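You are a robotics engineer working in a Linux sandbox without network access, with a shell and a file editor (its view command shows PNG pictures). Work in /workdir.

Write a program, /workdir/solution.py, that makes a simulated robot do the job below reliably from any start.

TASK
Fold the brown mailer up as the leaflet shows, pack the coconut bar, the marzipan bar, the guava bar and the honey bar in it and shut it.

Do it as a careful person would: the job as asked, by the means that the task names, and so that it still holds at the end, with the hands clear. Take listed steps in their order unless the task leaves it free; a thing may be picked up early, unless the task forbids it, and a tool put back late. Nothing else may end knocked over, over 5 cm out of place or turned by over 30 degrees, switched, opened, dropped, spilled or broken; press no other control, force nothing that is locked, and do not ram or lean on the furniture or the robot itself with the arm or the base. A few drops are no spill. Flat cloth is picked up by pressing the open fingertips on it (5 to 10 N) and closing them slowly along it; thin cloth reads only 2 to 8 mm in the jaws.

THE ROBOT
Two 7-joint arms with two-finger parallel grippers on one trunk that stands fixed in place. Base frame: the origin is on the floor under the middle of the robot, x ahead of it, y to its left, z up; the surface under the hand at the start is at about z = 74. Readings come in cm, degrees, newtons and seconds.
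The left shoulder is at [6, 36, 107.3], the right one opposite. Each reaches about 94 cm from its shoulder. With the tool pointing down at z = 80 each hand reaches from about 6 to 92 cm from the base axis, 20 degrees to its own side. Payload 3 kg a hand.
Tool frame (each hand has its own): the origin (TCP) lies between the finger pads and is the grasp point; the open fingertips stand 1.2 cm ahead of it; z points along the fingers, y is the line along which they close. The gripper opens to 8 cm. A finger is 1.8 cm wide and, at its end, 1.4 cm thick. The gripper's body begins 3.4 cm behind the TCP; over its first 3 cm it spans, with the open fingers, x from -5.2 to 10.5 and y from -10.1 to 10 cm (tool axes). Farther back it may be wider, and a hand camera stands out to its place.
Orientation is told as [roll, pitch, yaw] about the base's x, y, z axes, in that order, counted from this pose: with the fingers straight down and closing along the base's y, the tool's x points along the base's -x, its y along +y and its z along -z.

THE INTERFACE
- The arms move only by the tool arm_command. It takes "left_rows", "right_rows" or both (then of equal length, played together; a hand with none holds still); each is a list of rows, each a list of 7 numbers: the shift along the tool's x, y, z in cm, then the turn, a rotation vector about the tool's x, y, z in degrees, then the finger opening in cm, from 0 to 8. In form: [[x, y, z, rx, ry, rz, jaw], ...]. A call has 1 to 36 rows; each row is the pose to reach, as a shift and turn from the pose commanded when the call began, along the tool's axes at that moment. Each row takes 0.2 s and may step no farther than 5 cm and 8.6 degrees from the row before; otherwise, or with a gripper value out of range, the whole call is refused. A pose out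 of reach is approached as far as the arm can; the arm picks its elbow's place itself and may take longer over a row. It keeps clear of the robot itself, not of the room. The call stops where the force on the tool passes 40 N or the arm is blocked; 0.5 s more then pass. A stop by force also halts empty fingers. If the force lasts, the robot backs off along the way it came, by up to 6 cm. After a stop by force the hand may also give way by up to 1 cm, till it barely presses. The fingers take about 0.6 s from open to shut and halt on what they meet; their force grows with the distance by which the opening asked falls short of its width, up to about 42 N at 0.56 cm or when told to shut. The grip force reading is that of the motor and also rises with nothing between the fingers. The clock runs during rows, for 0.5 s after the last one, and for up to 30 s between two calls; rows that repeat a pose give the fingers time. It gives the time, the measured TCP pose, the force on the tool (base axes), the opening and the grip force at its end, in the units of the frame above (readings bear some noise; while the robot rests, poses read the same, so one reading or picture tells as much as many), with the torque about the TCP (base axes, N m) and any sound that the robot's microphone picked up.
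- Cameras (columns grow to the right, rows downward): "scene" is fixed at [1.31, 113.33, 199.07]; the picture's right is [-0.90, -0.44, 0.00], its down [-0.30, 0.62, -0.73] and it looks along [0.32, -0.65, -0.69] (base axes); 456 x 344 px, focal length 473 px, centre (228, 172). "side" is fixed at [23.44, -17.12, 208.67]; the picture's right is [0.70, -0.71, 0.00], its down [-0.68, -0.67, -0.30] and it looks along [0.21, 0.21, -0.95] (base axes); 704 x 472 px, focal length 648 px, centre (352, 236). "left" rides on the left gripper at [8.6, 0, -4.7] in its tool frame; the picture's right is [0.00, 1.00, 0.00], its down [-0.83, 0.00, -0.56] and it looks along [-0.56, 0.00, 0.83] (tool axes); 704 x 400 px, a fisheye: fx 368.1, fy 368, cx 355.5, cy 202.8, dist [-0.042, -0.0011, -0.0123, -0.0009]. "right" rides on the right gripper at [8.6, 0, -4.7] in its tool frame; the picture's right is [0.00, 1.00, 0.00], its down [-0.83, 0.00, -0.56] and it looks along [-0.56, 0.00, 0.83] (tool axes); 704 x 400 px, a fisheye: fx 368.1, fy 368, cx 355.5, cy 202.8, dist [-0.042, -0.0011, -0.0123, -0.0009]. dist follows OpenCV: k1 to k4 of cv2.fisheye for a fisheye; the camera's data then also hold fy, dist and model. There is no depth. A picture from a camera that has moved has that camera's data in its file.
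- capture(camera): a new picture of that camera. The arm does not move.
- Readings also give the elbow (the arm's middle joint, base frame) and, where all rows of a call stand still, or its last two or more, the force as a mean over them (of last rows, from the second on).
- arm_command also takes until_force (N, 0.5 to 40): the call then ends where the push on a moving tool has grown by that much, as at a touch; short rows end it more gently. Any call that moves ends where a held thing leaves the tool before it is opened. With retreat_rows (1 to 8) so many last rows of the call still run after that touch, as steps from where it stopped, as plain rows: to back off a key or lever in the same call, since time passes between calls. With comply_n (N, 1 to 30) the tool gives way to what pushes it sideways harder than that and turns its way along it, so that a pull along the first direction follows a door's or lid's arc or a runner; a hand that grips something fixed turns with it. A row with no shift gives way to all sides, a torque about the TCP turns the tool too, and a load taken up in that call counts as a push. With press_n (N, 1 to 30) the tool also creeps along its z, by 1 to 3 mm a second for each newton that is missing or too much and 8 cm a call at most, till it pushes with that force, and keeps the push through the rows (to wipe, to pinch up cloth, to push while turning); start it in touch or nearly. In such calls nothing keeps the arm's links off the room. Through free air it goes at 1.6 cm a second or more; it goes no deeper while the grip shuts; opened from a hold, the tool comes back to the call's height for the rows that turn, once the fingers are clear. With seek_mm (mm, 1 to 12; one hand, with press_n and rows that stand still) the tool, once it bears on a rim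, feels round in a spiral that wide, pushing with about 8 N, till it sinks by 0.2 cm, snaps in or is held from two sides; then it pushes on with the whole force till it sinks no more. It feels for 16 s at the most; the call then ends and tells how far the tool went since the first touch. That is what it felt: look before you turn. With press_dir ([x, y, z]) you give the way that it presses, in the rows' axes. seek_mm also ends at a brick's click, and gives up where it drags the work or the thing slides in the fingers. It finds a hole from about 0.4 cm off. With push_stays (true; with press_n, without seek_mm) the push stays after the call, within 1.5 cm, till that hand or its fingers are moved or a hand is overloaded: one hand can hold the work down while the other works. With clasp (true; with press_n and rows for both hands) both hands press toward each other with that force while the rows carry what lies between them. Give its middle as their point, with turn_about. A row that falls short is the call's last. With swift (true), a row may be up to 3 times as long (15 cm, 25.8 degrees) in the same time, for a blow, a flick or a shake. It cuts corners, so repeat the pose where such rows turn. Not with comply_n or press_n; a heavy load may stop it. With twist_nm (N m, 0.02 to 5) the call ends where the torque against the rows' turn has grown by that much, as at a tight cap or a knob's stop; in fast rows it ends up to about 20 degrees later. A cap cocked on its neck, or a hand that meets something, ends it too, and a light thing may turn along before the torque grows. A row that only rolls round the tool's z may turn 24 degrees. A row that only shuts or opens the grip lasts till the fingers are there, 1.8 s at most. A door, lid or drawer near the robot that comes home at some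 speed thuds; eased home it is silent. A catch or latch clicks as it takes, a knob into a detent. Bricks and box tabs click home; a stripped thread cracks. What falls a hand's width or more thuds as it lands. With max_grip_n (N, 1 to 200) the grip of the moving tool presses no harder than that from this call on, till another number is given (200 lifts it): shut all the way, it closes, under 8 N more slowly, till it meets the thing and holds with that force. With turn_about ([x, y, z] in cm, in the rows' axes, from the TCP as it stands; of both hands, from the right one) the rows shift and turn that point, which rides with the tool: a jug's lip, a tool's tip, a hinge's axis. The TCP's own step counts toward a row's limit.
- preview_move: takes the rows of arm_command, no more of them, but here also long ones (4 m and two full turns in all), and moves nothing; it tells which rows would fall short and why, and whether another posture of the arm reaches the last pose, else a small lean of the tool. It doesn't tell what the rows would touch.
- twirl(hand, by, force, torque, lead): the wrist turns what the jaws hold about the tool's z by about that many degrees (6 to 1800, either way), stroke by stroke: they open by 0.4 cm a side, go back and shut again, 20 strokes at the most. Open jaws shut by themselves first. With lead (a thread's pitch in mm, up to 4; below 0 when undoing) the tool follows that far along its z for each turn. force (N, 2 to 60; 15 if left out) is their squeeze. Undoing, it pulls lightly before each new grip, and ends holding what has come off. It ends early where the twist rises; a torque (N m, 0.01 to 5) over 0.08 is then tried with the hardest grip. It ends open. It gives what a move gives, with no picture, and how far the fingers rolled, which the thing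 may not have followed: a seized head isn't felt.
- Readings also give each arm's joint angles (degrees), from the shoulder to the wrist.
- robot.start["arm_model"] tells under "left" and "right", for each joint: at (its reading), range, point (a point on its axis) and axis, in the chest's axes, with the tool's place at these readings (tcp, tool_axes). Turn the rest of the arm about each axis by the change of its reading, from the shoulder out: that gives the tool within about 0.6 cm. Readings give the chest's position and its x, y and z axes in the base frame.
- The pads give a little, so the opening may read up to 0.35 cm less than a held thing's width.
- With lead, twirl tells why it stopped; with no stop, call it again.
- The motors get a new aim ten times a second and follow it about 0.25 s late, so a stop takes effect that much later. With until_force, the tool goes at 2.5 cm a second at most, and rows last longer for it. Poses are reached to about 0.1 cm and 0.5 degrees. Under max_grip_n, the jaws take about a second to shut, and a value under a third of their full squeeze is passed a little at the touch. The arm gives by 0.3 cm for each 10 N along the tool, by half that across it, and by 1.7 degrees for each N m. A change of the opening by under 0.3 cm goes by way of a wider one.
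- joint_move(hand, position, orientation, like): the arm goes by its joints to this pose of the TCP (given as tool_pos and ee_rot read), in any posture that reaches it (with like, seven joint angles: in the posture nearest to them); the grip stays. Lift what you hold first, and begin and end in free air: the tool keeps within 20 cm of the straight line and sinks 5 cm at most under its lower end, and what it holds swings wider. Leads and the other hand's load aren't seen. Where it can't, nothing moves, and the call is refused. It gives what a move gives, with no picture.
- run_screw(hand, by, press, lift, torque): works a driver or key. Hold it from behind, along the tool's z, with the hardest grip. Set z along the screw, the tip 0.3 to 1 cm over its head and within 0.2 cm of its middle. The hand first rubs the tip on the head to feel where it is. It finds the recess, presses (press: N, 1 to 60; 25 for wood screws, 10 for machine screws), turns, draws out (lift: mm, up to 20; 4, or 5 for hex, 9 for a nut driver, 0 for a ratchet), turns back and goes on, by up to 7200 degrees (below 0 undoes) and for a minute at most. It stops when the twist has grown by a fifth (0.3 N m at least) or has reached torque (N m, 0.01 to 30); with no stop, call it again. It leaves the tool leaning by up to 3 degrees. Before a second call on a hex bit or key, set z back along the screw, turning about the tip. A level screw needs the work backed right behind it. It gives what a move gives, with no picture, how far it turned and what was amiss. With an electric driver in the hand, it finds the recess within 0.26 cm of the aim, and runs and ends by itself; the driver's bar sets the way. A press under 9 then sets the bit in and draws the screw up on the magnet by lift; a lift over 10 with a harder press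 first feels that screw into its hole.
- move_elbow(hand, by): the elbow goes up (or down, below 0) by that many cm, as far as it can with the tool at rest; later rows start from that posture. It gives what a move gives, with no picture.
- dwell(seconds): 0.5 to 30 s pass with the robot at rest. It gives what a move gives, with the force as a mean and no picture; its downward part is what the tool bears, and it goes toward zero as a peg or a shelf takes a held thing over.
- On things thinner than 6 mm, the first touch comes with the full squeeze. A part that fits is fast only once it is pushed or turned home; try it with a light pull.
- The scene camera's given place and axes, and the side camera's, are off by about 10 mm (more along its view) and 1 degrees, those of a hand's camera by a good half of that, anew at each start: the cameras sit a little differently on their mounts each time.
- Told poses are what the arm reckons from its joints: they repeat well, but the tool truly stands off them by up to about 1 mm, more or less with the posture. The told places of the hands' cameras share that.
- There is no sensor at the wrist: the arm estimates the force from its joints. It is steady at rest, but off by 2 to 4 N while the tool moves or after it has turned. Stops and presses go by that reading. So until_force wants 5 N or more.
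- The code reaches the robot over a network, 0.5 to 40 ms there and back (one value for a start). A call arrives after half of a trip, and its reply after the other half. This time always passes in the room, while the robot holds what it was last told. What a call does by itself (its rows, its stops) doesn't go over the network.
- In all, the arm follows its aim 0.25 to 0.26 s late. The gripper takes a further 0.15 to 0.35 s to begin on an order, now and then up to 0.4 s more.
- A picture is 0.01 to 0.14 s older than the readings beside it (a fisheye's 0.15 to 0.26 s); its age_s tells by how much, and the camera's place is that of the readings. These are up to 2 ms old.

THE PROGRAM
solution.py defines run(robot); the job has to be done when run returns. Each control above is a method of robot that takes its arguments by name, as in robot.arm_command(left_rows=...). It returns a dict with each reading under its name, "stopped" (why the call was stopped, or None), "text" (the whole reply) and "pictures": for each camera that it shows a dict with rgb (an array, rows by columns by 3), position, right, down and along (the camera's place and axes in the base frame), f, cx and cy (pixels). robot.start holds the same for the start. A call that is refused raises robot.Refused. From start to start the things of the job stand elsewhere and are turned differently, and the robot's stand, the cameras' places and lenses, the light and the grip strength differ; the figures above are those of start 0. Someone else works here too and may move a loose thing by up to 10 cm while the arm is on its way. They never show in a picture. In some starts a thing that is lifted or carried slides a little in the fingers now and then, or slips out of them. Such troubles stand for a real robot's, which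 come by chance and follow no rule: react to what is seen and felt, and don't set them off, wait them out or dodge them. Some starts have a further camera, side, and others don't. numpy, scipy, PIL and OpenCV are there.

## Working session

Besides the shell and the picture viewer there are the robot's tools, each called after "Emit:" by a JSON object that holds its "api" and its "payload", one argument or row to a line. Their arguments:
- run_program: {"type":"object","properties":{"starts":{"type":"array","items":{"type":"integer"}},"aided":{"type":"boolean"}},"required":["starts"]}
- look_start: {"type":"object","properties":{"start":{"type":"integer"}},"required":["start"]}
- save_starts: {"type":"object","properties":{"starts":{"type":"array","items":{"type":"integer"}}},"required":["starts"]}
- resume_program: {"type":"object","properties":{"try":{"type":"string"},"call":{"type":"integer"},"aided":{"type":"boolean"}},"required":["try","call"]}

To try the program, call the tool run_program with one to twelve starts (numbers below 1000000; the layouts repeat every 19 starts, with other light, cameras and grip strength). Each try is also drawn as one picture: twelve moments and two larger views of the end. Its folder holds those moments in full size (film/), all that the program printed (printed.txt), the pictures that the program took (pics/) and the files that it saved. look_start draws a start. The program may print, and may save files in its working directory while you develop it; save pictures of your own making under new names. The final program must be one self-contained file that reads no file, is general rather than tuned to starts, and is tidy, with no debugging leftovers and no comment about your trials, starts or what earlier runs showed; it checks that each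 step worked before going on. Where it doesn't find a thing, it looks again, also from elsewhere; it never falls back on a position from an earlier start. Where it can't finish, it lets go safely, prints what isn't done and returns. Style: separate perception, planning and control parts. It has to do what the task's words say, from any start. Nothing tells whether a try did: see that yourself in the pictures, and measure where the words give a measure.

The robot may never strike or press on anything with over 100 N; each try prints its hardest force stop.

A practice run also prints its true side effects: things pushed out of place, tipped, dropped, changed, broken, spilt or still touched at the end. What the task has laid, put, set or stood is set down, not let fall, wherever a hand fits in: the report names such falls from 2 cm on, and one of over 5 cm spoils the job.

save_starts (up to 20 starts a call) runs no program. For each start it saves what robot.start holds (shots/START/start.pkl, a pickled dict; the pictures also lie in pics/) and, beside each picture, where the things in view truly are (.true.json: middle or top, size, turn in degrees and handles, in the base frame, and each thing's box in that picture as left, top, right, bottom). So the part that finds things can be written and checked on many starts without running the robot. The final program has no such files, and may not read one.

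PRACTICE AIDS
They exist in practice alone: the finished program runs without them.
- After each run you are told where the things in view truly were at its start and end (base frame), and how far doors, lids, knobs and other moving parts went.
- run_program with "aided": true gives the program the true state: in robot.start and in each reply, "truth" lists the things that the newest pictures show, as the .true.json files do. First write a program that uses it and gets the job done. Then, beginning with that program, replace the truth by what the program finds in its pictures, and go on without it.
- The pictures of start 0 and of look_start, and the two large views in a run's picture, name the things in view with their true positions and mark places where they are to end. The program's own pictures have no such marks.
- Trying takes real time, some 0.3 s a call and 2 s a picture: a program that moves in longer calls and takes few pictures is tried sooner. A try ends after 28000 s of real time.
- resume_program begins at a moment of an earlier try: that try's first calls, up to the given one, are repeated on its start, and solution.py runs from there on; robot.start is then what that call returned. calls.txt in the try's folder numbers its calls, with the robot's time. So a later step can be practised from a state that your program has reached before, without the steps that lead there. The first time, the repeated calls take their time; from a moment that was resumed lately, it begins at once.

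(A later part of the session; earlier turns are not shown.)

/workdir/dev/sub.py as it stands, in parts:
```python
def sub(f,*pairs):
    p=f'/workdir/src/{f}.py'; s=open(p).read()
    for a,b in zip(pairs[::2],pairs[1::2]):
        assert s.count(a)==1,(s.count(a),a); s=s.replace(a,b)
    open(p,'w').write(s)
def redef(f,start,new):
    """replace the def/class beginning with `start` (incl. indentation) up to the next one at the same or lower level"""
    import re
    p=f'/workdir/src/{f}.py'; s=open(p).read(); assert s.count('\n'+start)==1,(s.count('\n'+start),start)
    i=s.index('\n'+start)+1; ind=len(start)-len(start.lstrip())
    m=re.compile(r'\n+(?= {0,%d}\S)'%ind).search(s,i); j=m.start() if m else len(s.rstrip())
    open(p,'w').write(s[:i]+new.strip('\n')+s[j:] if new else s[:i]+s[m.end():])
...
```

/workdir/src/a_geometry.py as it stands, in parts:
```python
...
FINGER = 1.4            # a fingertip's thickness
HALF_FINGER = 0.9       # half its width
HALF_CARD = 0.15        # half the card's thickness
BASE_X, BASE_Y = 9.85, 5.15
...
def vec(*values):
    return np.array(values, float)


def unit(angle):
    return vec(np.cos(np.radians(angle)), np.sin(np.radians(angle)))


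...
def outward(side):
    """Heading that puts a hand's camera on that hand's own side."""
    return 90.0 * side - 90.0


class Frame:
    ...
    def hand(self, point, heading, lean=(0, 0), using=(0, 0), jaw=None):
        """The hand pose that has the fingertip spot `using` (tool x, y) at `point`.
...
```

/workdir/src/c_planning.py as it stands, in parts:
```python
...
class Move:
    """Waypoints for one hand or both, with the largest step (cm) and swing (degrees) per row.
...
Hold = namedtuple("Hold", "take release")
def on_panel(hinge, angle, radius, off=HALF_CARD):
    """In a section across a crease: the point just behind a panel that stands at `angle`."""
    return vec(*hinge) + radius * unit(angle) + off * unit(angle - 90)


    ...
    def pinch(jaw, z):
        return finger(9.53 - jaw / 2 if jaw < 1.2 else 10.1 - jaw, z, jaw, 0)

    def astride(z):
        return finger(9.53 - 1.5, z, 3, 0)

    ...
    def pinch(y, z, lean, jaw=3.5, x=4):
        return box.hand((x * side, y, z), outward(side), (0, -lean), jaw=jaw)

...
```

```bash
cd /workdir && cat src/c_planning.py
```

```text
# ----------------------------------------------------------------------------
# Planning
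# ----------------------------------------------------------------------------

PIVOT = 3.2             # the flat mailer turns in the least room about this y
TURNING_ROOM = 21.7     # the radius that it then sweeps
SLIDE_EXCESS = 1.12
PRESS_SPOTS = ((12.3, 0), (6, -1.5), (6, 1.5), (3.5, -7.6), (6.5, -7.6), (6.5, 7.6), (0, 15), (5, 13.5), (5, 16.5))
WORK_ROOM = 29.0        # the hands need this much free table to either side
PINCH_X = 7.2           # where the front wall is held
OUTER_SLOT, INNER_SLOT = 5.4, 1.8
BAR_GRIP_N, FULL_GRIP_N = 12, 200


class Move:
    """Waypoints for one hand or both, with the largest step (cm) and swing (degrees) per row.

    `wait` repeats the last row; `settle` marks an end in free air, where the measured pose
    becomes the new reference. Further options go to the robot's arm command.
    """

    def __init__(self, paths, step=4.0, swing=7.3, wait=0, settle=False, **options):
        self.paths = {side: [path] if isinstance(path, Pose) else list(path)
                      for side, path in paths.items()}
        self.step, self.swing, self.wait, self.settle = step, swing, wait, settle
        self.options = options


Hold = namedtuple("Hold", "take release")


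def on_panel(hinge, angle, radius, off=HALF_CARD):
    """In a section across a crease: the point just behind a panel that stands at `angle`."""
    return vec(*hinge) + radius * unit(angle) + off * unit(angle - 90)


def behind_flap(angle, radius, half_size):
    """The middle of a square fingertip that touches a flap from behind, from its hinge."""
    return on_panel((0, 0), angle, radius, HALF_CARD + np.abs(unit(angle - 90)) @ half_size)


def both_hands(pose_of, sides=SIDES, **options):
    return Move({side: pose_of(side) for side in sides}, **options)


# Looking ---------------------------------------------------------------------

def survey_moves(shift):
    """High views of the table: one wide across it and one from either side."""
    spot = Frame(50, 0, FACING).moved(*shift)
    return [both_hands(lambda side: spot.hand((22 * side, -2, 32), -90, (0, 22), jaw=8), settle=True),
            both_hands(lambda side: spot.hand((24 * side, 0, 34), outward(side), jaw=8), settle=True)]


def view_from_above(box, sides):
    x, y = box.moved(0, BASE_Y).xy
    spot = Frame(np.clip(x, 36, 62), np.clip(y, -12, 12), FACING)
    return both_hands(lambda side: spot.hand((16 * side, 0, 22), outward(side), jaw=8), sides, settle=True)


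def view_from_front(box, sides):
    def pose(side):
        heading = 35 * side - 90
        return box.hand((18 * side, -9, 21), 50 * side - 90, 14 * unit(heading), jaw=8)
    return both_hands(pose, sides, settle=True)


def back_off(poses):
    """Open a little, slide out along the fingers, and go up and apart."""
    def path(side):
        pose = poses[side]
        out = pose.pos - 8 * pose.rot[:, 2]
        return [pose._replace(pos=pos, jaw=None) for pos in (out, out + (0, -6 * side, 6))]
    return [both_hands(lambda side: poses[side]._replace(jaw=min(poses[side].jaw + 2.5, 8)),
                       wait=3, max_grip_n=FULL_GRIP_N),
            both_hands(path, step=1.5, settle=True)]


# Sliding the flat mailer -------------------------------------------------------

def edge_place(table):
    """Where the front wall sticks out over the table's edge, to be lifted from below."""
    return table.moved(np.clip(31 - table.xy[0], 0, 8), 7.8)


def work_place(table):
    return table.moved(0, max(np.clip(table.xy[0] + 19, 42, 48) - table.xy[0], 9))


def is_at_edge(box, table):
    x, y, _ = edge_place(table).local(box.origin)
    return abs(x) < 2 and abs(y) < 0.7 and abs(wrap(box.yaw - table.yaw)) < 3.5


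def slide_route(box, table):
    """The poses by which the flat mailer gets to the edge place; it turns where there is room."""
    goal = edge_place(table)
    if abs(wrap(goal.yaw - box.yaw)) < 22:
        return [goal]
    pivot = table.moved(0, max(15.5, STAND_X + TURNING_ROOM - table.xy[0])).xy
    start, end = (Frame(*pivot, yaw).moved(0, -PIVOT) for yaw in (box.yaw, goal.yaw))
    return [end, goal] if box.near(start, 4, 1) else [start, end, goal]


def pivot_between(start, end, share):
    first, last = start.moved(0, PIVOT), end.moved(0, PIVOT)
    return Frame(*first.xy + share * (last.xy - first.xy), start.yaw + share * wrap(end.yaw - start.yaw))


def next_stop(box, table):
    """As far along the route as one stroke takes the mailer."""
    goal = slide_route(box, table)[0]
    strokes = max(1, np.linalg.norm(goal.xy - box.xy) / 11, abs(wrap(goal.yaw - box.yaw)) / 50)
    return pivot_between(box, goal, 1 / strokes).moved(0, -PIVOT)


def slide_spots(course, table):
    """For each hand a spot to press on: clear of creases, on the table, and abreast of the other."""
    def awkwardness(pair):
        left, right = (np.array([table.local(frame.world((*spot, 0))) for frame in course]) for spot in pair)
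        gap, nearest = right - left, min(left[:, 1].min(), right[:, 1].min())
        return (np.abs(gap[:, 0] - 23).max() + 0.5 * np.abs(gap[:, 1]).max() + 10 * max(4 - nearest, 0)
                + 0.4 * np.linalg.norm(np.mean(pair, axis=0) - (0, PIVOT)) + max(34 - table.xy[0] - nearest, 0))
    spots = [(side * x, y) for side in SIDES for x, y in PRESS_SPOTS]
    return dict(zip(SIDES, min(itertools.permutations(spots, 2), key=awkwardness)))


def slide_stroke(box, table):
    """Both hands press a fingertip's corner on the flat mailer and slide it; they go further, as card lags."""
    goal = next_stop(box, table)
    course = [pivot_between(box, goal, share).moved(0, -PIVOT) for share in np.linspace(0, SLIDE_EXCESS, 5)]
    spots = slide_spots(course, table)

    def over(frames, z, **options):
        return both_hands(lambda side: [Frame(*frame.moved(*spots[side]).xy, FACING).corner(
            (0, 0, z), 50 * side - 90, (24 * side, 0)) for frame in frames], **options)

    return [over(course[:1], 7, settle=True),
            over(course[:1], 1.5, settle=True),
            over(course[:1], -0.15, step=0.5, wait=1),
            over(course[1:], -0.15, step=0.5, until_force=20),
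            over(course[-1:], 8)]


# Front and back wall -----------------------------------------------------------

def crease_front(box):
    """The right hand holds the base down; the left wedges the overhanging wall up."""
    def press(y, z):
        return box.corner((0, y, z), 100, 26 * unit(65))

    def wedge(y, z, lean=22):
        return box.hand((0, y, z), -90, (0, -lean), (-HALF_FINGER, 0), 4)

    def lift(angle):
        preload, lean = np.interp(angle, [10, 35], [0.2, 0]), np.interp(angle, [50, 100], [22, 30])
        rim = on_panel((-BASE_Y, HALF_CARD), 180 - angle, 4.85 - preload, -HALF_CARD)
        return wedge(*rim + np.interp(angle, [0, 30, 100], [0.8, 1.4, 0.9]) * unit(lean - 90), lean)

    return [Move({LEFT: [box.hand((-22, -6, 12), -90), wedge(-11, 8)],
                  RIGHT: [box.hand((14, 4, 12), 90, (0, 22)), press(3, 8)]}, settle=True),
            Move({LEFT: wedge(-10.8, -0.7), RIGHT: press(0, 1.5)}, step=2, settle=True),
            Move({RIGHT: press(0, -0.7)}, step=0.5, wait=2),
            Move({LEFT: [lift(angle) for angle in (0, 5, 10, 15, *range(20, 101, 10))]}, step=0.5),
            Move({LEFT: [lift(80), lift(60), lift(45), wedge(-10, 3), wedge(-11, 8)]}, step=1.5),
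            Move({RIGHT: press(3, 8)}),
            Move({LEFT: box.hand((-20, -6, 14), -90), RIGHT: box.hand((22, 4, 14), 0)}, settle=True)]


def wall_pinch(box, side, x, y=-BASE_Y, z=0.65, jaw=0, lean=5):
    return box.hand((x, y, z), outward(side), (lean * side, 0), jaw=jaw)


def carried(box, pose, shift, pitch=0):
    """`pose`, pitched about the front wall's crease and then shifted."""
    crease, tilt = box.world((0, -BASE_Y, HALF_CARD)), turn(*box.axes[:, 0] * pitch)
    return Pose(crease + tilt @ (pose.pos - crease) + box.axes @ shift, tilt @ pose.rot, pose.jaw)


def deep_hold(mailer, side):
    """Pinch the front wall from above, right down to its foot, which sets it upright."""
    box = mailer.frame
    pinch = partial(wall_pinch, box, side, PINCH_X * side)
    y, jaw = (-BASE_Y, 3.5) if mailer.folds["front"] > 75 else (-7.3, 8)
    beside = box.hand((18 * side, -8, 12), outward(side), jaw=jaw)
    return Hold([Move({side: [beside, pinch(y, 7, jaw)]}, settle=True),
                 Move({side: pinch(y, jaw=jaw)}, step=1.5, wait=1),
                 Move({side: [pinch(y, jaw=3.5), pinch()]}, step=0.5, wait=5)],
                [Move({side: [pinch(jaw=gap) for gap in (1, 2, 3, 4, 8)]}, wait=3),
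                 Move({side: [pinch(-7.3, 1, 8), pinch(-7.3, 7, 8)]}, step=2),
                 Move({side: beside._replace(jaw=8)}, settle=True)])


def crease_back(box):
    """With the back wall pressed down, swing the base up by the pinched front wall."""
    def press(z):
        return box.hand((6, 8.8, z), 60, 28 * unit(60), (HALF_FINGER, 0), 0)

    def swing(*angles):
        pinch = wall_pinch(box, LEFT, -PINCH_X)
        return [carried(box, pinch, vec(0, *2 * BASE_Y * (unit(180 - angle) + (1, 0))), -0.22 * angle)
                for angle in angles]

    return [Move({RIGHT: [box.hand((16, 12, 12), 60, jaw=0), press(5), press(1.5)]}, settle=True),
            Move({RIGHT: press(-0.6)}, step=0.4, wait=1),
            Move({LEFT: swing(5, 10, 20, 30, 40, 50, 62)}, step=1),
            Move({LEFT: swing(50, 40, 30)}, step=2),
            Move({RIGHT: [press(2), box.hand((20, 14, 6), 60, 20 * unit(60)), box.hand((26, 4, 12), 0)]}),
            Move({LEFT: swing(20, 10, 3)}, step=2),
            Move({LEFT: swing(0)}, step=0.3)]


def raise_back(box):
    """Get a finger under the lifted lid and push it well past upright, so that it stays up."""
    def press(z):
        return box.hand((-18.3, 0, z), outward(LEFT), (-18, 0), (HALF_FINGER, 0), 5.5)

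    def push(angle, out=0):
        spot = on_panel((BASE_Y, HALF_CARD - np.interp(angle, [60, 90], [2, 0])), angle, 16)
        return box.hand((6.8 + out, *spot), outward(RIGHT), (34, 0), (-HALF_FINGER, FINGER), 0)

    return [Move({LEFT: [press(9), press(2.5)], RIGHT: [box.hand((22, 14, 12), 0, jaw=0), push(17, 7)]},
                 settle=True),
            Move({LEFT: press(-0.6)}, step=0.4, wait=1),
            Move({RIGHT: [push(angle) for angle in (17, *range(30, 131, 10), 138)]}, step=2),
            Move({RIGHT: [push(angle) for angle in (130, 115, 100, 85, 70, 60)] + [push(60, 9)]}, step=3),
            Move({LEFT: [press(6), box.hand((-22, -4, 14), outward(LEFT))],
                  RIGHT: [push(60, 14), box.hand((24, 0, 18), outward(RIGHT))]}, settle=True)]


def seat_pinch(box, side):
    """Lifting the mailer for a moment lets a wall that jams aslant slide flat between the pads."""
    pinch = wall_pinch(box, side, PINCH_X * side)
    return [Move({side: carried(box, pinch, vec(0, 0, 4.2), 16)}, step=0.8, wait=2),
            Move({side: pinch}, step=0.5, wait=1)]


def tow(goal, side):
    return Move({side: wall_pinch(goal, side, PINCH_X * side)}, step=1, swing=3, wait=1)


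# Side walls ------------------------------------------------------------------

def fold_ears(box, side):
    """Sweep both ears of one side far inward, with one finger of the open hand."""
    def front_ear(angle):
        x, y = behind_flap(angle, 3.2, (0.87, 0.7))
        return 9.5 + x, y - BASE_Y

    def back_ear(angle, radius, half_size):
        x, y = behind_flap(angle, radius, half_size)
        return 9.5 + x, 6.5 - y

    def from_side(x, y, z, lean):
        return box.hand((x * side, y, z), outward(side), (lean * side, 0), (0, -4.7 * side), 8)

    def from_front(x, y, z=2.8):
        lean = side * np.interp(x, [6, 10], [8, 0]), -np.interp(x, [7, 14], [30, 15])
        return box.hand((x * side, y, z), -90, lean, (0, 4.7 * side), 8)

    def front_sweep(angles, z=2.8):
        return [from_side(*front_ear(angle), z, 20) for angle in angles]

    def back_sweep(angles):
        return [from_front(*back_ear(angle, 3.2, (0.7, 0.8))) for angle in angles]

    return [
        Move({side: front_sweep([-25], 9.8) + front_sweep([-25])}, settle=True),
        Move({side: front_sweep(range(0, 166, 15))}, step=1, wait=1),
        Move({side: front_sweep((135, 105, 75)) + [
            from_side(13.5, -2.5, 6.5, 25), from_side(13.5, 8.8, 6.5, 33), from_side(13.3, 8.8, 3, 33)]}, step=2),
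        Move({side: [from_side(*back_ear(angle, 3.4, (0.87, 0.7)), 3, 33) for angle in range(0, 76, 15)]},
             step=1, wait=1),
        Move({side: [from_side(17, 4.5, 3.5, 30), from_side(20, 2, 8, 15), from_front(18, 3, 6),
                     from_front(15.5, 6)]}, step=2.5, settle=True),
        Move({side: back_sweep(range(45, 166, 15))}, step=1, wait=1),
        Move({side: back_sweep((135, 105, 75)) + [from_front(14, 2.5, 7), box.hand((22 * side, 0, 10), -90)]},
             step=2, settle=True)]


def raise_side(box, side):
    """The holding hand lifts the mailer and sets its side flap down on a finger, which folds it up."""
    pinch = wall_pinch(box, -side, -PINCH_X * side)

    def lifted(height, pitch=0):
        return carried(box, pinch, vec(0, 0, height), pitch)

    def finger(x, z, lean=35):
        return box.hand((x * side, 0, z), outward(side), (lean * side, 0), (-HALF_FINGER, 0), 0)

    def under(angle):
        lean = np.interp(angle, [30, 70], [35, 25])
        return finger(*on_panel((BASE_X, HALF_CARD), angle, 10.4) - 2 * unit(90 - lean), lean)

    return [Move({side: finger(24, 9, 20)}, settle=True),
            Move({-side: [lifted(0.5), lifted(8.5, 36)], side: [finger(24, 9, 20), finger(22.5, 4.2)]},
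                 step=2, swing=6.4),
            Move({side: finger(18.9, 4.2)}, step=1.5),
            Move({-side: lifted(0.6), side: under(33)}, step=1, swing=4.5),
            Move({-side: lifted(-0.2)}, step=0.25),
            Move({side: [under(angle) for angle in (42, 51, 60, 70)]}, step=1),
            Move({side: [under(55), under(42), finger(21, 7, 25), finger(22, 11, 5)]}, step=2.5, settle=True)]


def ear_hold(mailer, side):
    """Hold the front and back wall upright by pressing on both ear tips of one side."""
    box = mailer.frame

    def press(y, z):
        return box.hand((9.9 * side, y, z), 45 * side - 90, (12 * side, 0), jaw=0)

    def on_back_ear(wall_angle):
        y, z = on_panel((BASE_Y, HALF_CARD), wall_angle, 3.75, -3.3)
        return press(y - 1.3, z)

    beside = box.hand((16 * side, -2, 11), 45 * side - 90, jaw=0)
    return Hold([Move({side: [beside, press(2.9, 7)]}, settle=True),
                 Move({side: [on_back_ear(angle) for angle in (60, 70, 80, 91)]}, step=0.4, wait=1),
                 Move({side: press(0, 3.2)}, step=0.3, wait=1)],
                [Move({side: [press(0, 7), beside]}, step=2, settle=True)])


def roll_side(box, side):
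    """Push the side flap upright, roll it over the ears and pinch it; then press its tab home."""
    def finger(x, z, jaw, face=FINGER):
        return box.hand((x * side, -1, z), -90, (0, -5), (0, side * (jaw / 2 + face)), jaw)

    def push(angle):
        return finger(*on_panel((BASE_X, HALF_CARD - 1), angle, 10.4), 0)

    def bend(angle):
        x, z = on_panel((9.5, 5.1), angle, 4.3)
        return finger(x, z, 9.3 - x)

    def pinch(jaw, z):
        return finger(9.53 - jaw / 2 if jaw < 1.2 else 10.1 - jaw, z, jaw, 0)

    def astride(z):
        return finger(9.53 - 1.5, z, 3, 0)

    squeeze = ((3.6, 4.25), (3.2, 3.3), (2.6, 2.5), (2.2, 2.45), (1.8, 2.45), (1.45, 2.5), (1.1, 2.5), (0.8, 2.5))
    return [Move({side: [finger(21.5, 11, 0), finger(21.2, 1.2, 0)]}, settle=True),
            Move({side: [push(angle) for angle in (12, 18, 27, *range(35, 86, 10), 93)]}, step=1),
            Move({side: [bend(angle) for angle in (*range(105, 166, 15), 178)]}, step=0.5, wait=1),
            *[Move({side: pinch(jaw, z)}, step=0.3, wait=2) for jaw, z in squeeze],
            Move({side: pinch(1.15, 2.5)}, wait=2),
            Move({side: pinch(1.15, 0.1)}, step=0.25, wait=1),
            Move({side: astride(0.1)}, wait=2),
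            Move({side: [astride(7), box.hand((22 * side, -5, 12), -90)]}, settle=True)]


# Bars ------------------------------------------------------------------------

GRIP_Z = 0.8            # the fingertips' height over a held bar's underside


def is_in_the_way(xy, box, table):
    """Whether a bar here would meet the sliding mailer or the working hands."""
    route = [box] + slide_route(box, table)
    swept = np.concatenate([Mailer(pivot_between(start, end, share).moved(0, -PIVOT)).rims()[0][:, :2]
                            for start, end in zip(route, route[1:]) for share in np.linspace(0.1, 1, 15)])
    return abs(table.local((*xy, 0))[0]) < WORK_ROOM or np.linalg.norm(swept - xy, axis=1).min() < 5


def parking_place(bar, others, box, table):
    """The nearest free place for a bar, on its own side of the mailer."""
    side = side_of(bar, box, table)
    first = max(8, 40 - table.xy[0])
    places = [table.moved(side * x, first + y) for x in (33, 39, 45) for y in range(0, 21, 4)]
    for place in sorted(places, key=lambda place: np.linalg.norm(place.xy - bar.frame.xy)):
        if (all(np.linalg.norm(place.xy - other.frame.xy) > 9 for other in others)
                and not is_in_the_way(place.xy, box, table)):
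            return place
    raise Trouble("there is no free place to put a bar aside")


def side_of(bar, box, table):
    return RIGHT if table.local(bar.frame.origin)[0] > table.local(box.moved(0, PIVOT).origin)[0] else LEFT


def over_bar(bar, side, z, jaw):
    handy = FACING + 45 * side - 90
    return bar.frame.hand((0, 0, z), handy + wrap(bar.frame.yaw - handy, 180) - bar.frame.yaw, jaw=jaw)


def reach_bar(bar, side, poses):
    """Take the other hand out of the way, and this one high over everything to just above the bar."""
    aside = Frame(45, side * max(side * bar.frame.xy[1] + 35, 24), FACING).hand((0, 0, 22), -45 * side - 90, jaw=8)
    here = poses[side]
    up = here._replace(pos=vec(*here.pos[:2], max(here.pos[2], TABLE_Z + 14)))
    return [Move({-side: aside, side: [up, over_bar(bar, side, 16, 8), over_bar(bar, side, 5.5, 8)]}, settle=True)]


def pick_bar(bar, side):
    over = partial(over_bar, bar, side)
    jaw = bar.size[1] + 1.6
    return [Move({side: [over(6, None), over(4, jaw)]}, settle=True),
            Move({side: over(GRIP_Z, jaw)}, step=0.5, until_force=10),
            Move({side: over(GRIP_Z, 0)}, wait=3, max_grip_n=BAR_GRIP_N),
            Move({side: over(4.5, 0)}, step=1.5)]


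def park_bar(bar, place, side):
    def over(z, jaw=0):
        return place.hand((0, 0, z), -90, jaw=jaw)

    return [Move({side: over(4.5)}, step=2.5, settle=True),
            Move({side: over(GRIP_Z + 0.05)}, step=0.8, wait=1),
            Move({side: over(GRIP_Z + 0.05, bar.size[1] + 1.6)}, wait=2),
            Move({side: [over(5.5, None), over(10, 8)]}, settle=True, max_grip_n=FULL_GRIP_N)]


def pack_bar(bar, box, slot, side):
    """Set a bar in the box, across it, `slot` cm from the middle.

    Next to a side wall the hand leans inward to keep its finger off the wall; in the
    middle it stays just high enough for its fingers to clear the neighbouring bars.
    """
    outer = abs(slot) > 2 * INNER_SLOT
    inward = -np.sign(slot) * outer
    low = 1.6 if outer else 2.15

    def over(z, shift=0, jaw=0):
        return box.hand((slot + inward * shift, -0.9, z), -90, (13 * inward, 0), jaw=jaw)

    def beside(z):
        return box.hand((22 * side, -2, z), -90)

    jaw = bar.size[1] + 0.6
    return [Move({side: [beside(4.5), beside(8), over(8, 1.1)]}, step=2.5, settle=True),
            Move({side: [over(3.2, 1.1), over(2.4), over(low)]}, step=0.8, wait=1),
            Move({side: over(low, jaw=jaw)}, wait=3),
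            Move({side: [over(3.4, 0.5, jaw), over(8, 1.1, jaw)]}, step=1.2),
            Move({side: beside(11)}, settle=True, max_grip_n=FULL_GRIP_N)]


# Lid -------------------------------------------------------------------------

def leaning_hold(mailer, side):
    """Pinch the front wall near its end, leaning outward to leave room for the other hand."""
    box = mailer.frame
    pinch = partial(wall_pinch, box, side, 7 * side, lean=18)
    way = [box.hand((22 * side, -9, 12), outward(side), (18 * side, 0), jaw=3),
           pinch(-9, 7.5, 3), pinch(-5.4, 7, 3), pinch(-5.4, 2.6, 3)]
    return Hold([Move({side: way[:3]}, settle=True),
                 Move({side: way[3]}, step=1.5),
                 Move({side: pinch(z=2.6)}, wait=3),
                 Move({side: pinch(z=2.4)}, step=0.2)],
                [Move({side: pinch(z=2.5, jaw=3)}, wait=2),
                 Move({side: way[::-1]}, step=2.5, settle=True)])


def frontal_hold(mailer, side):
    """Pinch the front wall nearer its middle, coming in under a wing that is already folded."""
    box = mailer.frame

    def pinch(y, z, lean, jaw=3.5, x=4):
        return box.hand((x * side, y, z), outward(side), (0, -lean), jaw=jaw)

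    way = [pinch(-14, 12, 10, x=18), pinch(-10, 6.3, 18), pinch(-5.6, 6.3, 18), pinch(-5.4, 4, 12),
           pinch(-5.3, 2.7, 5)]
    return Hold([Move({side: way[:3]}, settle=True),
                 Move({side: way[3:]}, step=1.5),
                 Move({side: pinch(-5.3, 2.7, 5, 0)}, wait=3),
                 Move({side: pinch(-5.3, 2.4, 5, 0)}, step=0.2)],
                [Move({side: way[-1]}, wait=2),
                 Move({side: way[::-1]}, step=2.5, settle=True)])


def crease_tuck(box):
    """Pull the tuck flap of the upright lid forward and down with the far finger."""
    def finger(y, z, x=5.5):
        return box.hand((x, y, z), outward(RIGHT), (25, 0), (HALF_FINGER, -4), 8)

    def pull(angle):
        return finger(*on_panel((3.4, 14.6), 90 + angle, 3.5))

    return [Move({RIGHT: [box.hand((24, -2, 22), outward(RIGHT), jaw=8), finger(7, 21.5), finger(7, 18.2)]},
                 settle=True),
            Move({RIGHT: [pull(angle) for angle in (*range(0, 91, 15), 108)]}, step=0.7, wait=1),
            Move({RIGHT: [pull(70), pull(30), finger(5, 20), finger(8, 20, 20)]}, step=2, settle=True)]


def crease_wing(box, side):
    """Sweep a wing round to the lid's inside and pinch the two together."""
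    def finger(x, y, jaw, z=10.5):
        return box.hand((x * side, y, z), outward(side), (55 * side, 0), (0, side * (jaw + FINGER) / 2), jaw)

    def sweep(angle, jaw):
        x, y = behind_flap(angle, 3, (0.52, 0.7))
        return finger(8.7 + x, BASE_Y - y, jaw)

    return [Move({side: [finger(20, 7.5, 0, 14), finger(12.2, 7.5, 0)]}, settle=True),
            Move({side: [sweep(angle, 0) for angle in range(0, 61, 15)] + [sweep(60, jaw) for jaw in range(1, 6)]},
                 step=0.8, wait=1),
            Move({side: [sweep(angle, 5) for angle in range(75, 136, 15)] + [finger(6.5, 3, 2.6), finger(6.5, 4.3, 0)]},
                 step=0.6, wait=3),
            Move({side: finger(6.5, 0.2, 8)}, wait=4),
            Move({side: [finger(13, 0.2, 8, 13), finger(20, -2, 8, 17)]}, settle=True)]


def shut_lid(box):
    """The left hand folds lid and tuck over together and steers the tuck behind the front wall.

    The right hand backs the box up from behind while the tuck is bent furthest.
    """
    def hinge(lid):
        return np.interp(lid, [10, 35], [5.3, 5.6]), HALF_CARD + WALL

    def roof(y, z, using, jaw):
        return box.hand((-2, y, z), outward(LEFT), (-6, -15), (0, using), jaw)

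    def on_tuck(lid, tuck, shift=(0, 0), jaw=4.3):
        early = lid + tuck < 105
        spot = on_panel(hinge(lid) + LID * unit(90 + lid), 90 + lid + tuck, 3.5 if early else 2.1)
        return roof(*spot + shift, -jaw / 2 - FINGER * early, jaw)

    def on_lid(lid, jaw=6.8, depth=0):
        return roof(*on_panel(hinge(lid), 90 + lid, 5.5, HALF_CARD - depth), jaw / 2, jaw)

    def backing(x, y, z):
        return box.hand((x, y, z), 90, (0, 34), (-HALF_FINGER, 0), 8)

    tipping = ((0, 40), (3, 52), (7, 65), (12, 78), (20, 86), (35, 73), (50, 60))
    tucking = ((51, 72), (52, 85), (54, 98), (56, 110), (62, 110), (68, 108), (74, 106))
    return [Move({RIGHT: [box.hand((28, 0, 14), outward(RIGHT), jaw=8), backing(26, 12, 8)],
                  LEFT: [box.hand((-20, 0, 23), outward(LEFT), jaw=4.3), on_tuck(0, 40, (1.5, 4))]}, settle=True),
            Move({LEFT: on_tuck(0, 40, (1.5, 0))}, step=2),
            Move({LEFT: [on_tuck(*angles) for angles in tipping]}, step=0.6, wait=1),
            Move({RIGHT: [backing(16, 9, 4.2), backing(1.5, 8, 4.2)]}, settle=True),
            Move({RIGHT: backing(1.5, 5.7, 4.2)}, step=0.5),
            Move({LEFT: [on_tuck(*angles) for angles in tucking]}, step=0.5, wait=1),
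            Move({LEFT: [on_lid(75, 5.4), on_lid(77)]}, step=0.2, wait=2),
            Move({RIGHT: [backing(1.5, 9, 6), backing(24, 12, 10), box.hand((28, 0, 14), outward(RIGHT))]}),
            Move({LEFT: [on_lid(83), on_lid(90), on_lid(90, depth=0.2)]}, step=0.2, wait=1),
            Move({LEFT: on_lid(90, depth=-8)}, settle=True)]


def press_lid(box):
    """Press the lid's front edge home with both fingertips."""
    def press(z):
        return box.hand((0, -3.4, z), -90, jaw=8)

    return [Move({LEFT: press(10)}, settle=True),
            Move({LEFT: press(4.6)}, step=0.3, wait=2, until_force=18),
            Move({LEFT: press(12)}, settle=True)]
```

```bash
cd /workdir && grep -n "def roll" -A45 dev/s3.py; echo; cat runs/025_start0/log.txt | cut -c1-260 | tail -60
```

```text
50:def roll(b, F, s):
51-    h = hand(s)
52-    def P(x, z, jaw=8, pad=False): return F.at((s * x, -1, z), -90, (0, -5), (0, s * (jaw / 2 + (0 if pad else 1.4))), jaw)
53-    flap = lambda a: P(*(V(9.85, -.85) + 10.4 * cs(a) + .15 * cs(a - 90)), 0)
54-    b.go(**{h: [P(21.5, 11, 0), P(21.2, 1.2, 0)]}, sync=True); rep(b, F, 'beside')
55-    b.go(**{h: [flap(a) for a in (12, 18, 27, 35, 45, 55, 65, 75, 85, 93)]}, v=1); rep(b, F, 93)
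56-    def over(a):
57-        x, z = V(9.5, 5.1) + 4.3 * cs(a) + .15 * cs(a - 90)
58-        return P(x, z, 9.3 - x)
59-    b.go(**{h: [over(a) for a in (105, 120, 135, 150, 165, 178)]}, v=.5, hold=1); rep(b, F, 178)
60-    for j, z in ((3.6, 4.25), (3.2, 3.3), (2.6, 2.5), (2.2, 2.45), (1.8, 2.45), (1.45, 2.5), (1.1, 2.5), (.8, 2.5)):
61-        b.go(**{h: P(9.53 - j / 2 if j < 1.2 else 10.1 - j, z, j, True)}, v=.3, hold=2); rep(b, F, j)
62-    b.go(**{h: P(8.95, 2.5, 1.15, True)}, hold=2); b.go(**{h: P(8.95, .1, 1.15, True)}, v=.25, hold=1); rep(b, F, 'pressed')
63-    b.go(**{h: (None, None, 3)}, hold=2); b.go(**{h: [b.up(h, 7), F.at((s * 22, -5, 12), -90)]}, sync=True); rep(b, F, 'open')

#1 (2.2, 1.1) lf[-2,1,9]j0.00e25 rf[-1,-4,6]j2.22e-20|[-0.0,-0.1,-0.0] y0 t0| lbe=85 lfe=82 li=1 lo=24 lt=1 rbe=90 rfe=90 ri=57 ro=90 rt=99
#2 (1.8, 6.2) lf[-1,1,9]j0.00e25 rf[1,-2,2]j1.89e-20|[0.1,-0.1,-0.0] y0 t0| lbe=85 lfe=80 li=1 lo=24 lt=1 rbe=89 rfe=89 ri=69 ro=89 rt=92
#3 (1.45, 13.8) lf[-1,0,9]j0.00e25 rf[-3,-2,3]j1.63e-20|[0.1,-0.1,0.1] y0 t0| lbe=85 lfe=80 li=1 lo=24 lt=1 rbe=89 rfe=89 ri=84 ro=90 rt=82
  !! 4 ['stopped in row 3 (right hand): the held thing left the tool; the commanded pose is now the measured one']
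#4 (1.1, 0.0) lf[-1,-2,3]j0.00e25 rf[0,-2,1]j1.36e-20|[0.1,-0.1,-0.0] y-1 t0| lbe=83 lfe=79 li=1 lo=23 lt=1 rbe=89 rfe=89 ri=101 ro=90 rt=78
#5 (0.8, 12.0) lf[-1,-1,4]j0.00e25 rf[4,-1,2]j0.95e-20|[0.1,-0.1,0.1] y-1 t0| lbe=84 lfe=80 li=1 lo=23 lt=1 rbe=90 rfe=89 ri=101 ro=90 rt=79
#6 0.1 lf[-1,-1,4]j0.00e25 rf[1,-2,2]j1.14e-20|[-0.0,-0.1,-0.0] y-1 t0| lbe=84 lfe=80 li=1 lo=23 lt=1 rbe=89 rfe=89 ri=99 ro=90 rt=80
#7 (2.0, 0.1) lf[-1,-1,4]j0.00e25 rf[0,1,3]j1.14e-20|[-0.0,-0.1,-0.0] y-1 t0| lbe=85 lfe=80 li=1 lo=23 lt=1 rbe=89 rfe=89 ri=99 ro=90 rt=80
  !! 8 ['heard: click']
#8 (1.2, 0.2) lf[-1,-1,4]j0.00e25 rf[-1,0,4]j1.14e-20|[-0.0,-0.1,-0.0] y-1 t0| lbe=85 lfe=80 li=1 lo=23 lt=1 rbe=89 rfe=89 ri=98 ro=90 rt=81
#9 (0.8, 0.0) lf[-1,-1,4]j0.00e25 rf[-1,0,2]j1.14e-20|[-0.0,-0.1,-0.0] y-1 t0| lbe=84 lfe=80 li=1 lo=23 lt=1 rbe=89 rfe=89 ri=98 ro=90 rt=81
#10 (0.5, 0.1) lf[-1,0,4]j0.00e25 rf[0,-1,7]j1.14e-20|[-0.0,-0.1,-0.0] y-1 t0| lbe=84 lfe=80 li=1 lo=23 lt=1 rbe=90 rfe=89 ri=98 ro=90 rt=81
#11 (0.2, 0.2) lf[-1,1,4]j0.00e25 rf[0,-4,14]j1.14e-20|[-0.0,-0.1,-0.0] y-1 t0| lbe=84 lfe=80 li=1 lo=23 lt=1 rbe=90 rfe=90 ri=89 ro=90 rt=90
#13 open lf[0,1,3]j0.00e25 rf[0,-1,0]j3.06e-22|[-0.0,-0.1,-0.0] y-1 t0| lbe=84 lfe=80 lo=23 lt=1 rbe=89 rfe=89 ri=89 ro=89 rt=90
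```

```bash
cd /workdir && sed -n '/== 9/,$p' runs/059_start0/log.txt | cut -c1-220; sed -n 50,80p src/e_job.py; cat dev/build.py dev/log.sh dev/sub.py
```

```text
== 9 lock the right wall call 160 t=325
    .161/0 l[-1,1,0]j0.00 r[2,1,1]j0.26 [-0.0,-0.1,-0.2] 
    .162/1 l[-1,-1,6]j0.00 r[0,1,3]j0.26 [-0.0,-0.1,-0.2] 
    .163/2 l[-3,3,13]j0.00 r[0,1,4]j0.26 [-0.0,-0.1,-0.2] lo=14 ro=15
    .164/0 l[-1,2,13]j0.00 r[0,0,-1]j7.96 [-0.0,-0.1,-0.2] F=83
    .165/1 l[-2,1,14]j0.00 r[2,1,-2]j7.96 [-0.0,-0.1,-0.2] B=91
    .166/2 l[-2,3,13]j0.00 r[2,1,-1]j7.96 [-0.0,-0.1,-0.2] L=-1
    .167/0 l[-3,2,14]j0.00 r[0,-2,0]j0.00 [-0.0,-0.1,-0.2] 
    .168/1 l[-2,1,13]j0.00 r[2,-2,0]j0.00 [-0.0,-0.1,-0.2] lo=16 ri=6 rt=7 ro=86
    .169/2 l[1,2,14]j0.00 r[1,-2,2]j4.07 [-0.0,-0.1,-0.2] ri=11 rt=78 rfe=90 ro=90 rbe=90
    .170/3 l[0,2,13]j0.00 r[1,-2,4]j3.59 [-0.0,-0.1,-0.2] ri=20 rt=89
    .171/4 l[-1,2,13]j0.00 r[-1,-2,4]j3.19 [-0.0,-0.1,-0.2] ri=40
    .172/5 l[-1,2,13]j0.00 r[-2,-2,4]j2.60 [-0.0,-0.1,-0.2] ri=58 rt=91
    .173/6 l[-1,2,12]j0.00 r[-5,-2,2]j2.24 [-0.0,-0.1,-0.2] ri=66 ro=88
  !! 174 ['stopped in row 3 (right hand): the held thing left the tool']
    .175/7 l[-3,0,16]j0.00 r[-1,-1,3]j1.78 [-0.0,-0.1,-0.2] lo=7 ri=92 rt=73 lfe=81
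    .176/8 l[0,0,15]j0.00 r[-2,-2,1]j1.52 [-0.0,-0.1,-0.2] ri=100 rt=71
    .177/9 l[0,1,14]j0.00 r[-3,-2,1]j1.14 [-0.0,-0.1,-0.2] ri=104
    .178/10 l[0,1,15]j0.00 r[-1,-2,1]j0.92 [0.1,-0.1,-0.2] ri=111 rt=69
    .179/11 l[-2,1,15]j0.00 r[-3,-2,0]j1.14 [0.1,-0.1,-0.2] ri=107
    .180/12 l[0,1,15]j0.00 r[2,-8,21]j1.12 [0.1,-0.1,-0.2] 
    .181/13 l[-1,0,15]j0.00 r[-1,0,4]j3.06 [0.1,-0.1,-0.2] ri=97
    .182/14 l[-2,1,11]j0.00 r[-2,-2,1]j3.04 [0.5,0.1,-0.2] rt=46 lfe=79 F=50
    .183/0 l[-1,1,11]j0.00 r[0,-1,-2]j8.01 [0.5,0.1,-0.2] 
  look 184 q=0.34 1s moved [-1.1,-0.7,3.1] err [-1.7,-0.9,3.3] F=89(50) lfe=85(79) lbe=85(79) lo=28(8) ro=83(89) rt=89(46) ri=89(97)
TROUBLE the mailer does not look as it should
  folds lbe=79 lo=8 ri=97 rt=46 lfe=79 B=92 rfe=89 ro=89 rbe=89 F=50

    def run(self):
        steps = self.steps()
        for index, (title, step) in enumerate(steps):
            if not self.attempt(title, step):
                print("Not done:", "; ".join(title for title, _ in steps[index:]))
                return
        print("Done: the four bars are in the shut mailer.")

    def attempt(self, title, step):
        for _ in range(ATTEMPTS):
            try:
                step()
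                return True
            except (Trouble, self.robot.Refused) as trouble:
                print(f"Could not {title}: {trouble}")
                self.back_off()
        return False

    # Hands ---------------------------------------------------------------------

    def back_off(self):
        """Let go of everything and take both hands clear."""
        self.releases.clear()
        for move in back_off({side: self.arms.pose(side) for side in SIDES}):
            try:
                self.arms.do(move)
            except (Trouble, self.robot.Refused) as trouble:
                print("Could not back off all the way:", trouble)

    def approach(self, plan):
# usage: build.py [final] [last=N] [strict=1] [lenient=1] [state=path]
import sys,pickle
o=dict(a.split('=') for a in sys.argv[1:] if '=' in a)
s=''.join(open(f'/workdir/src/{f}.py').read() for f in('a_geometry','b_perception','c_planning','d_control','e_job'))
if 'final' not in sys.argv:
    st=open(o['state'],'rb').read() if 'state' in o else None
    if st: print('resume at step, call',pickle.loads(st)[:2])
    s+=open('/workdir/src/dbg.py').read()+f"\nLAST={o.get('last',99)}\nSTRICT={o.get('strict',0)}\nLENIENT={o.get('lenient',0)}\nSTATE={st!r}\n"
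open('/workdir/solution.py','w').write(s); compile(s,'s','exec')
# usage: log.sh [all] : summary of last batch
cd /workdir; n=$(ls runs | tail -1 | cut -d_ -f1); for d in runs/${n}_*; do echo "#### $d"; grep -v '^    \.' $d/log.txt | cut -c1-${1:-200}; grep -A12 Traceback $d/printed.txt; done; date
def sub(f,*pairs):
    p=f'/workdir/src/{f}.py'; s=open(p).read()
    for a,b in zip(pairs[::2],pairs[1::2]):
        assert s.count(a)==1,(s.count(a),a); s=s.replace(a,b)
    open(p,'w').write(s)
def redef(f,start,new):
    """replace the def/class beginning with `start` (incl. indentation) up to the next one at the same or lower level"""
    import re
    p=f'/workdir/src/{f}.py'; s=open(p).read(); assert s.count('\n'+start)==1,(s.count('\n'+start),start)
    i=s.index('\n'+start)+1; ind=len(start)-len(start.lstrip())
    m=re.compile(r'\n+(?= {0,%d}\S)'%ind).search(s,i); j=m.start() if m else len(s.rstrip())
    open(p,'w').write(s[:i]+new.strip('\n')+s[j:] if new else s[:i]+s[m.end():])
A,B,C,D,E='a_geometry','b_perception','c_planning','d_control','e_job'
```

```bash
cd /workdir && cat > /tmp/e.py <<'EOF'
exec(open('dev/sub.py').read())
sub(C,"""(1.45, 2.5), (1.1, 2.5), (0.8, 2.5))""","""(1.45, 2.5), (1.1, 2.5),
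               (1.4, 1.1), (0.95, 1.1))""",
"""            Move({side: pinch(1.15, 2.5)}, wait=2),
            Move({side: pinch(1.15, 0.1)}, step=0.25, wait=1),
""","""            Move({side: pinch(0.95, 0.15)}, step=0.2, wait=1),
""","astride(0.1)","astride(0.6)")
EOF
python3 /tmp/e.py && python3 dev/build.py last=14 strict=1 state=runs/059_start0/state9.pkl
```

```text
resume at step, call (9, 160)
```

Emit:
{"api": "resume_program", "payload": {
  "try": "059_start0",
  "call": 160,
  "aided": true
}}

```text
start 0: the program ran to its end; ended at 354 s after 13 calls; force stops 1, the hardest at 40 N; side effects: parcel left back ear is still touched; parcel right side is still touched; parcel right inner is still touched; picture: runs/060_start0/film.png
truly, at the start (base frame, cm): brown mailer middle [46.9, 6.9, 74.1], turned -70.0 degrees; coconut bar middle [59.1, 29.3, 74.8], turned 174.0 degrees; brown mailer inside top [47.3, 7.1, 74.3], turned -70.0 degrees; marzipan bar middle [47.0, 33.0, 74.8], turned 114.0 degrees; guava bar middle [51.0, -27.0, 74.8], turned 122.0 degrees; honey bar middle [74.7, -16.6, 74.8], turned -131.0 degrees; brown mailer left back ear middle [49.8, 20.5, 74.1], turned to 0.0 degrees (shut 90.0, open 0.0); brown mailer left lid wing middle [57.5, 22.0, 74.1], turned to 0.0 degrees (shut 90.0, open 0.0); brown mailer left inner wall middle [40.7, 23.6, 74.1], turned to 0.0 degrees (shut 90.0, open 0.0); brown mailer left wall top middle [41.6, 21.1, 74.1], turned to 0.0 degrees (shut 90.0, open 0.0); brown mailer left outer wall middle [42.6, 18.5, 74.1], turned to -0.0 degrees (shut 90.0, open 0.0); brown mailer right inner wall middle [53.1, -9.7, 74.1], turned to 0.0 degrees (shut 90.0, open 0.0); brown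 mailer right wall top middle [52.2, -7.2, 74.1], turned to 0.0 degrees (shut 90.0, open 0.0); brown mailer left front ear middle [35.8, 15.3, 74.1], turned to -0.0 degrees (shut 90.0, open 0.0); brown mailer back wall middle [54.0, 9.6, 74.1], turned to -0.0 degrees (shut 90.0, open 0.0); brown mailer lid middle [61.0, 12.2, 74.1], turned to -0.0 degrees (shut 90.0, open 0.0)
truly, at the end (base frame, cm): brown mailer middle [49.7, 0.2, 74.1], turned -90.0 degrees; coconut bar middle [58.4, 33.5, 74.8], turned -179.0 degrees; brown mailer inside top [50.1, 0.2, 74.3], turned -90.0 degrees; marzipan bar middle [47.0, 33.0, 74.8], turned 114.0 degrees; guava bar middle [51.3, -32.5, 74.8], turned 0.0 degrees; honey bar middle [63.0, -32.4, 74.8], turned -180.0 degrees; brown mailer right inner wall middle [49.6, -7.1, 79.2], turned to 85.2 degrees (shut 90.0, open 0.0); brown mailer right wall top middle [49.6, -9.5, 79.4], turned to 15.5 degrees (shut 90.0, open 0.0); brown mailer left back ear middle [52.6, 10.0, 76.4], turned to 81.9 degrees (shut 90.0, open 0.0); brown mailer right outer wall middle [49.6, -9.6, 76.6], turned to 90.5 degrees (shut 90.0, open 0.0); brown mailer right front ear middle [44.8, -9.2, 77.3], turned to 91.8 degrees (shut 90.0, open 0.0); brown mailer left outer wall middle [49.7, 12.4, 74.8], turned to 15.6 degrees (shut 90.0, open 0.0); brown mailer left front ear middle [44.9, 9.9, 77.3], turned to 83.0 degrees (shut 90.0, open 0.0); brown mailer right back ear middle [52.5, -9.3, 76.4], turned to 89.9 degrees (shut 90.0, open 0.0); brown mailer left wall top middle [49.7, 15.1, 75.6], turned to 1.3 degrees (shut 90.0, open 0.0); brown mailer left lid wing middle [54.7, 10.6, 84.1], turned to 0.1 degrees (shut 90.0, open 0.0)
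truly, parts that move: brown mailer left back ear turns from 90 (shut) to 0 (open) degrees: 0 at the start, -3.1 to 154.1 on the way, 81.9 at the end; brown mailer left lid wing turns from 90 (shut) to 0 (open) degrees: 0 at the start, 0 to 0.1 on the way, 0.1 at the end; brown mailer left inner wall turns from 90 (shut) to 0 (open) degrees: 0 at the start, 0 to 9 on the way, 1.3 at the end; brown mailer left wall top turns from 90 (shut) to 0 (open) degrees: 0 at the start, -0.4 to 10.1 on the way, 1.3 at the end; brown mailer left outer wall turns from 90 (shut) to 0 (open) degrees: -0 at the start, -0 to 64.9 on the way, 15.6 at the end; brown mailer right inner wall turns from 90 (shut) to 0 (open) degrees: 0 at the start, 0 to 89.9 on the way, 85.2 at the end; brown mailer right wall top turns from 90 (shut) to 0 (open) degrees: 0 at the start, 0 to 15.5 on the way, 15.5 at the end; brown mailer left front ear turns from 90 (shut) to 0 (open) degrees: -0 at the start, -0 to 165.1 on the way, 83 at the end
```

```bash
cd /workdir && d=runs/$(ls runs | tail -1); echo $d; cut -c1-200 $d/log.txt
```

```text
runs/060_start0
== 9 lock the right wall call 160 t=325
    .161/0 l[-2,1,1]j0.00 r[1,0,5]j0.26 [-0.0,-0.1,-0.2] rfe=84 ro=29 F=90 rbe=80 B=57 lfe=84 lbe=79 lo=29
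    .162/1 l[-1,-2,7]j0.00 r[1,0,4]j0.26 [-0.0,-0.1,-0.2] 
    .163/2 l[-1,2,14]j0.00 r[1,0,5]j0.26 [-0.0,-0.1,-0.2] ro=15 lo=15
    .164/0 l[-2,2,13]j0.00 r[0,0,-2]j7.96 [0.0,0.1,0.9] F=49
    .165/1 l[-3,1,13]j0.00 r[0,1,-2]j7.96 [0.0,0.1,0.9] B=91 lo=14
    .166/2 l[-2,0,12]j0.00 r[0,1,-2]j7.96 [0.0,0.1,0.9] 
    .167/0 l[-3,0,13]j0.00 r[-1,-2,0]j0.00 [0.0,0.1,0.9] 
    .168/1 l[-2,-1,12]j0.00 r[1,-2,-1]j0.00 [0.0,0.2,1.4] rfe=88 ro=88 rt=7 ri=6 lo=9
    .169/2 l[0,0,12]j0.00 r[5,-3,8]j4.60 [-0.1,0.2,0.9] rfe=92 ro=91 rt=13 rbe=106 ri=78
    .170/3 l[0,1,12]j0.00 r[6,-7,24]j3.52 [-0.1,0.2,0.9] rt=10 rbe=104 ri=90
  !! 171 ['stopped in row 6 (right hand): the force on the tool passed its limit at 40 N']
    .171/4 l[-1,1,4]j0.00 r[1,-3,3]j4.84 [-0.3,0.4,0.9] rt=16 rbe=90 ri=86 lbe=82 lo=16
TROUBLE the arm was stopped: stopped in row 6 (right hand): the force on the tool passed its limit
  folds rfe=92 ro=90 F=49 rt=16 rbe=90 ri=85 B=91 lfe=83 lbe=82 lo=16
```

```bash
cd /workdir
cat > /tmp/e.py <<'EOF'
exec(open('dev/sub.py').read())
redef(C,'def ear_hold','''
def ear_hold(mailer, side):
    """Hold the front and back wall upright: lay one finger across each ear of one side and press."""
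    box, lean, jaw = mailer.frame, 62, 1.0

    def press(y, z):
        x, z = vec(9.95, z) - 1.3 * unit(90 - lean)
        return box.hand((x * side, y, z), outward(-side), (lean * side, 0), (-HALF_FINGER, 0), jaw)

    def on_back_ear(wall_angle):
        y, z = on_panel((BASE_Y, HALF_CARD), wall_angle, 3.95, -3.25)
        return press(y - jaw / 2 - FINGER, z)

    way = [box.hand((20 * side, -4, 14), -90, jaw=jaw), box.hand((18 * side, 0, 11), outward(-side), (30 * side, 0))]
    return Hold([Move({side: [*way, press(2.8, 7.5)]}, settle=True),
                 Move({side: [on_back_ear(angle) for angle in (55, 67, 79, 90)]}, step=0.4, wait=1),
                 Move({side: press(-0.1, 3.75)}, step=0.15, wait=1)],
                [Move({side: press(0, 7)}, step=2),
                 Move({side: way[::-1]}, settle=True)])
''')
EOF
python3 /tmp/e.py && python3 dev/build.py last=14 strict=1 state=runs/059_start0/state9.pkl
```

```text
resume at step, call (9, 160)
```

Emit:
{"api": "resume_program", "payload": {
  "try": "059_start0",
  "call": 160,
  "aided": true
}}

```text
start 0: the program ran to its end; ended at 381 s after 27 calls; force stops 0; side effects: parcel left front ear is still touched; parcel left dust is still touched; parcel left back ear is still touched; picture: runs/061_start0/film.png
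truly, at the start (base frame, cm): brown mailer middle [46.9, 6.9, 74.1], turned -70.0 degrees; coconut bar middle [59.1, 29.3, 74.8], turned 174.0 degrees; brown mailer inside top [47.3, 7.1, 74.3], turned -70.0 degrees; marzipan bar middle [47.0, 33.0, 74.8], turned 114.0 degrees; guava bar middle [51.0, -27.0, 74.8], turned 122.0 degrees; honey bar middle [74.7, -16.6, 74.8], turned -131.0 degrees; brown mailer left back ear middle [49.8, 20.5, 74.1], turned to 0.0 degrees (shut 90.0, open 0.0); brown mailer left lid wing middle [57.5, 22.0, 74.1], turned to 0.0 degrees (shut 90.0, open 0.0); brown mailer left inner wall middle [40.7, 23.6, 74.1], turned to 0.0 degrees (shut 90.0, open 0.0); brown mailer left wall top middle [41.6, 21.1, 74.1], turned to 0.0 degrees (shut 90.0, open 0.0); brown mailer left outer wall middle [42.6, 18.5, 74.1], turned to -0.0 degrees (shut 90.0, open 0.0); brown mailer right inner wall middle [53.1, -9.7, 74.1], turned to 0.0 degrees (shut 90.0, open 0.0); brown mailer right wall top middle [52.2, -7.2, 74.1], turned to 0.0 degrees (shut 90.0, open 0.0); brown mailer left front ear middle [35.8, 15.3, 74.1], turned to -0.0 degrees (shut 90.0, open 0.0); brown mailer back wall middle [54.0, 9.6, 74.1], turned to -0.0 degrees (shut 90.0, open 0.0); brown mailer lid middle [61.0, 12.2, 74.1], turned to -0.0 degrees (shut 90.0, open 0.0)
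truly, at the end (base frame, cm): brown mailer middle [48.9, -0.9, 75.4], turned -92.0 degrees; coconut bar middle [58.4, 33.5, 74.8], turned -179.0 degrees; brown mailer inside top [49.3, -0.9, 75.5], turned -92.0 degrees; marzipan bar middle [47.0, 33.0, 74.8], turned 114.0 degrees; guava bar middle [51.3, -32.5, 74.8], turned 0.0 degrees; honey bar middle [63.0, -32.4, 74.8], turned -180.0 degrees; brown mailer left front ear middle [46.2, 9.5, 76.5], turned to 75.0 degrees (shut 90.0, open 0.0); brown mailer left back ear middle [52.8, 9.6, 76.7], turned to 68.6 degrees (shut 90.0, open 0.0); brown mailer left outer wall middle [49.3, 11.3, 74.6], turned to 18.7 degrees (shut 90.0, open 0.0); brown mailer left wall top middle [49.4, 14.0, 75.2], turned to 0.3 degrees (shut 90.0, open 0.0); brown mailer left inner wall middle [49.5, 16.7, 75.8], turned to 0.7 degrees (shut 90.0, open 0.0); brown mailer left lid wing middle [56.5, 10.5, 83.8], turned to -8.4 degrees (shut 90.0, open 0.0); brown mailer front wall middle [43.7, -0.4, 77.8], turned to 88.4 degrees (shut 90.0, open 0.0); brown mailer back wall middle [54.5, -0.7, 77.8], turned to 79.6 degrees (shut 90.0, open 0.0); brown mailer lid middle [55.9, 0.1, 85.0], turned to -0.8 degrees (shut 90.0, open 0.0); brown mailer tuck flap middle [57.3, 0.9, 91.9], turned to 0.2 degrees (shut 90.0, open 0.0)
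truly, parts that move: brown mailer left back ear turns from 90 (shut) to 0 (open) degrees: 0 at the start, 0 to 78.9 on the way, 68.6 at the end; brown mailer left lid wing turns from 90 (shut) to 0 (open) degrees: 0 at the start, -20.5 to 0 on the way, -8.4 at the end; brown mailer left inner wall turns from 90 (shut) to 0 (open) degrees: 0 at the start, 0 to 1.4 on the way, 0.7 at the end; brown mailer left wall top turns from 90 (shut) to 0 (open) degrees: 0 at the start, 0 to 1.3 on the way, 0.3 at the end; brown mailer left outer wall turns from 90 (shut) to 0 (open) degrees: -0 at the start, -0 to 28.8 on the way, 18.7 at the end; brown mailer right inner wall turns from 90 (shut) to 0 (open) degrees: 0 at the start, 0 to 118 on the way, 97.9 at the end; brown mailer right wall top turns from 90 (shut) to 0 (open) degrees: 0 at the start, 0 to 69.2 on the way, 36.6 at the end; brown mailer left front ear turns from 90 (shut) to 0 (open) degrees: -0 at the start, -0 to 86.7 on the way, 75 at the end
```

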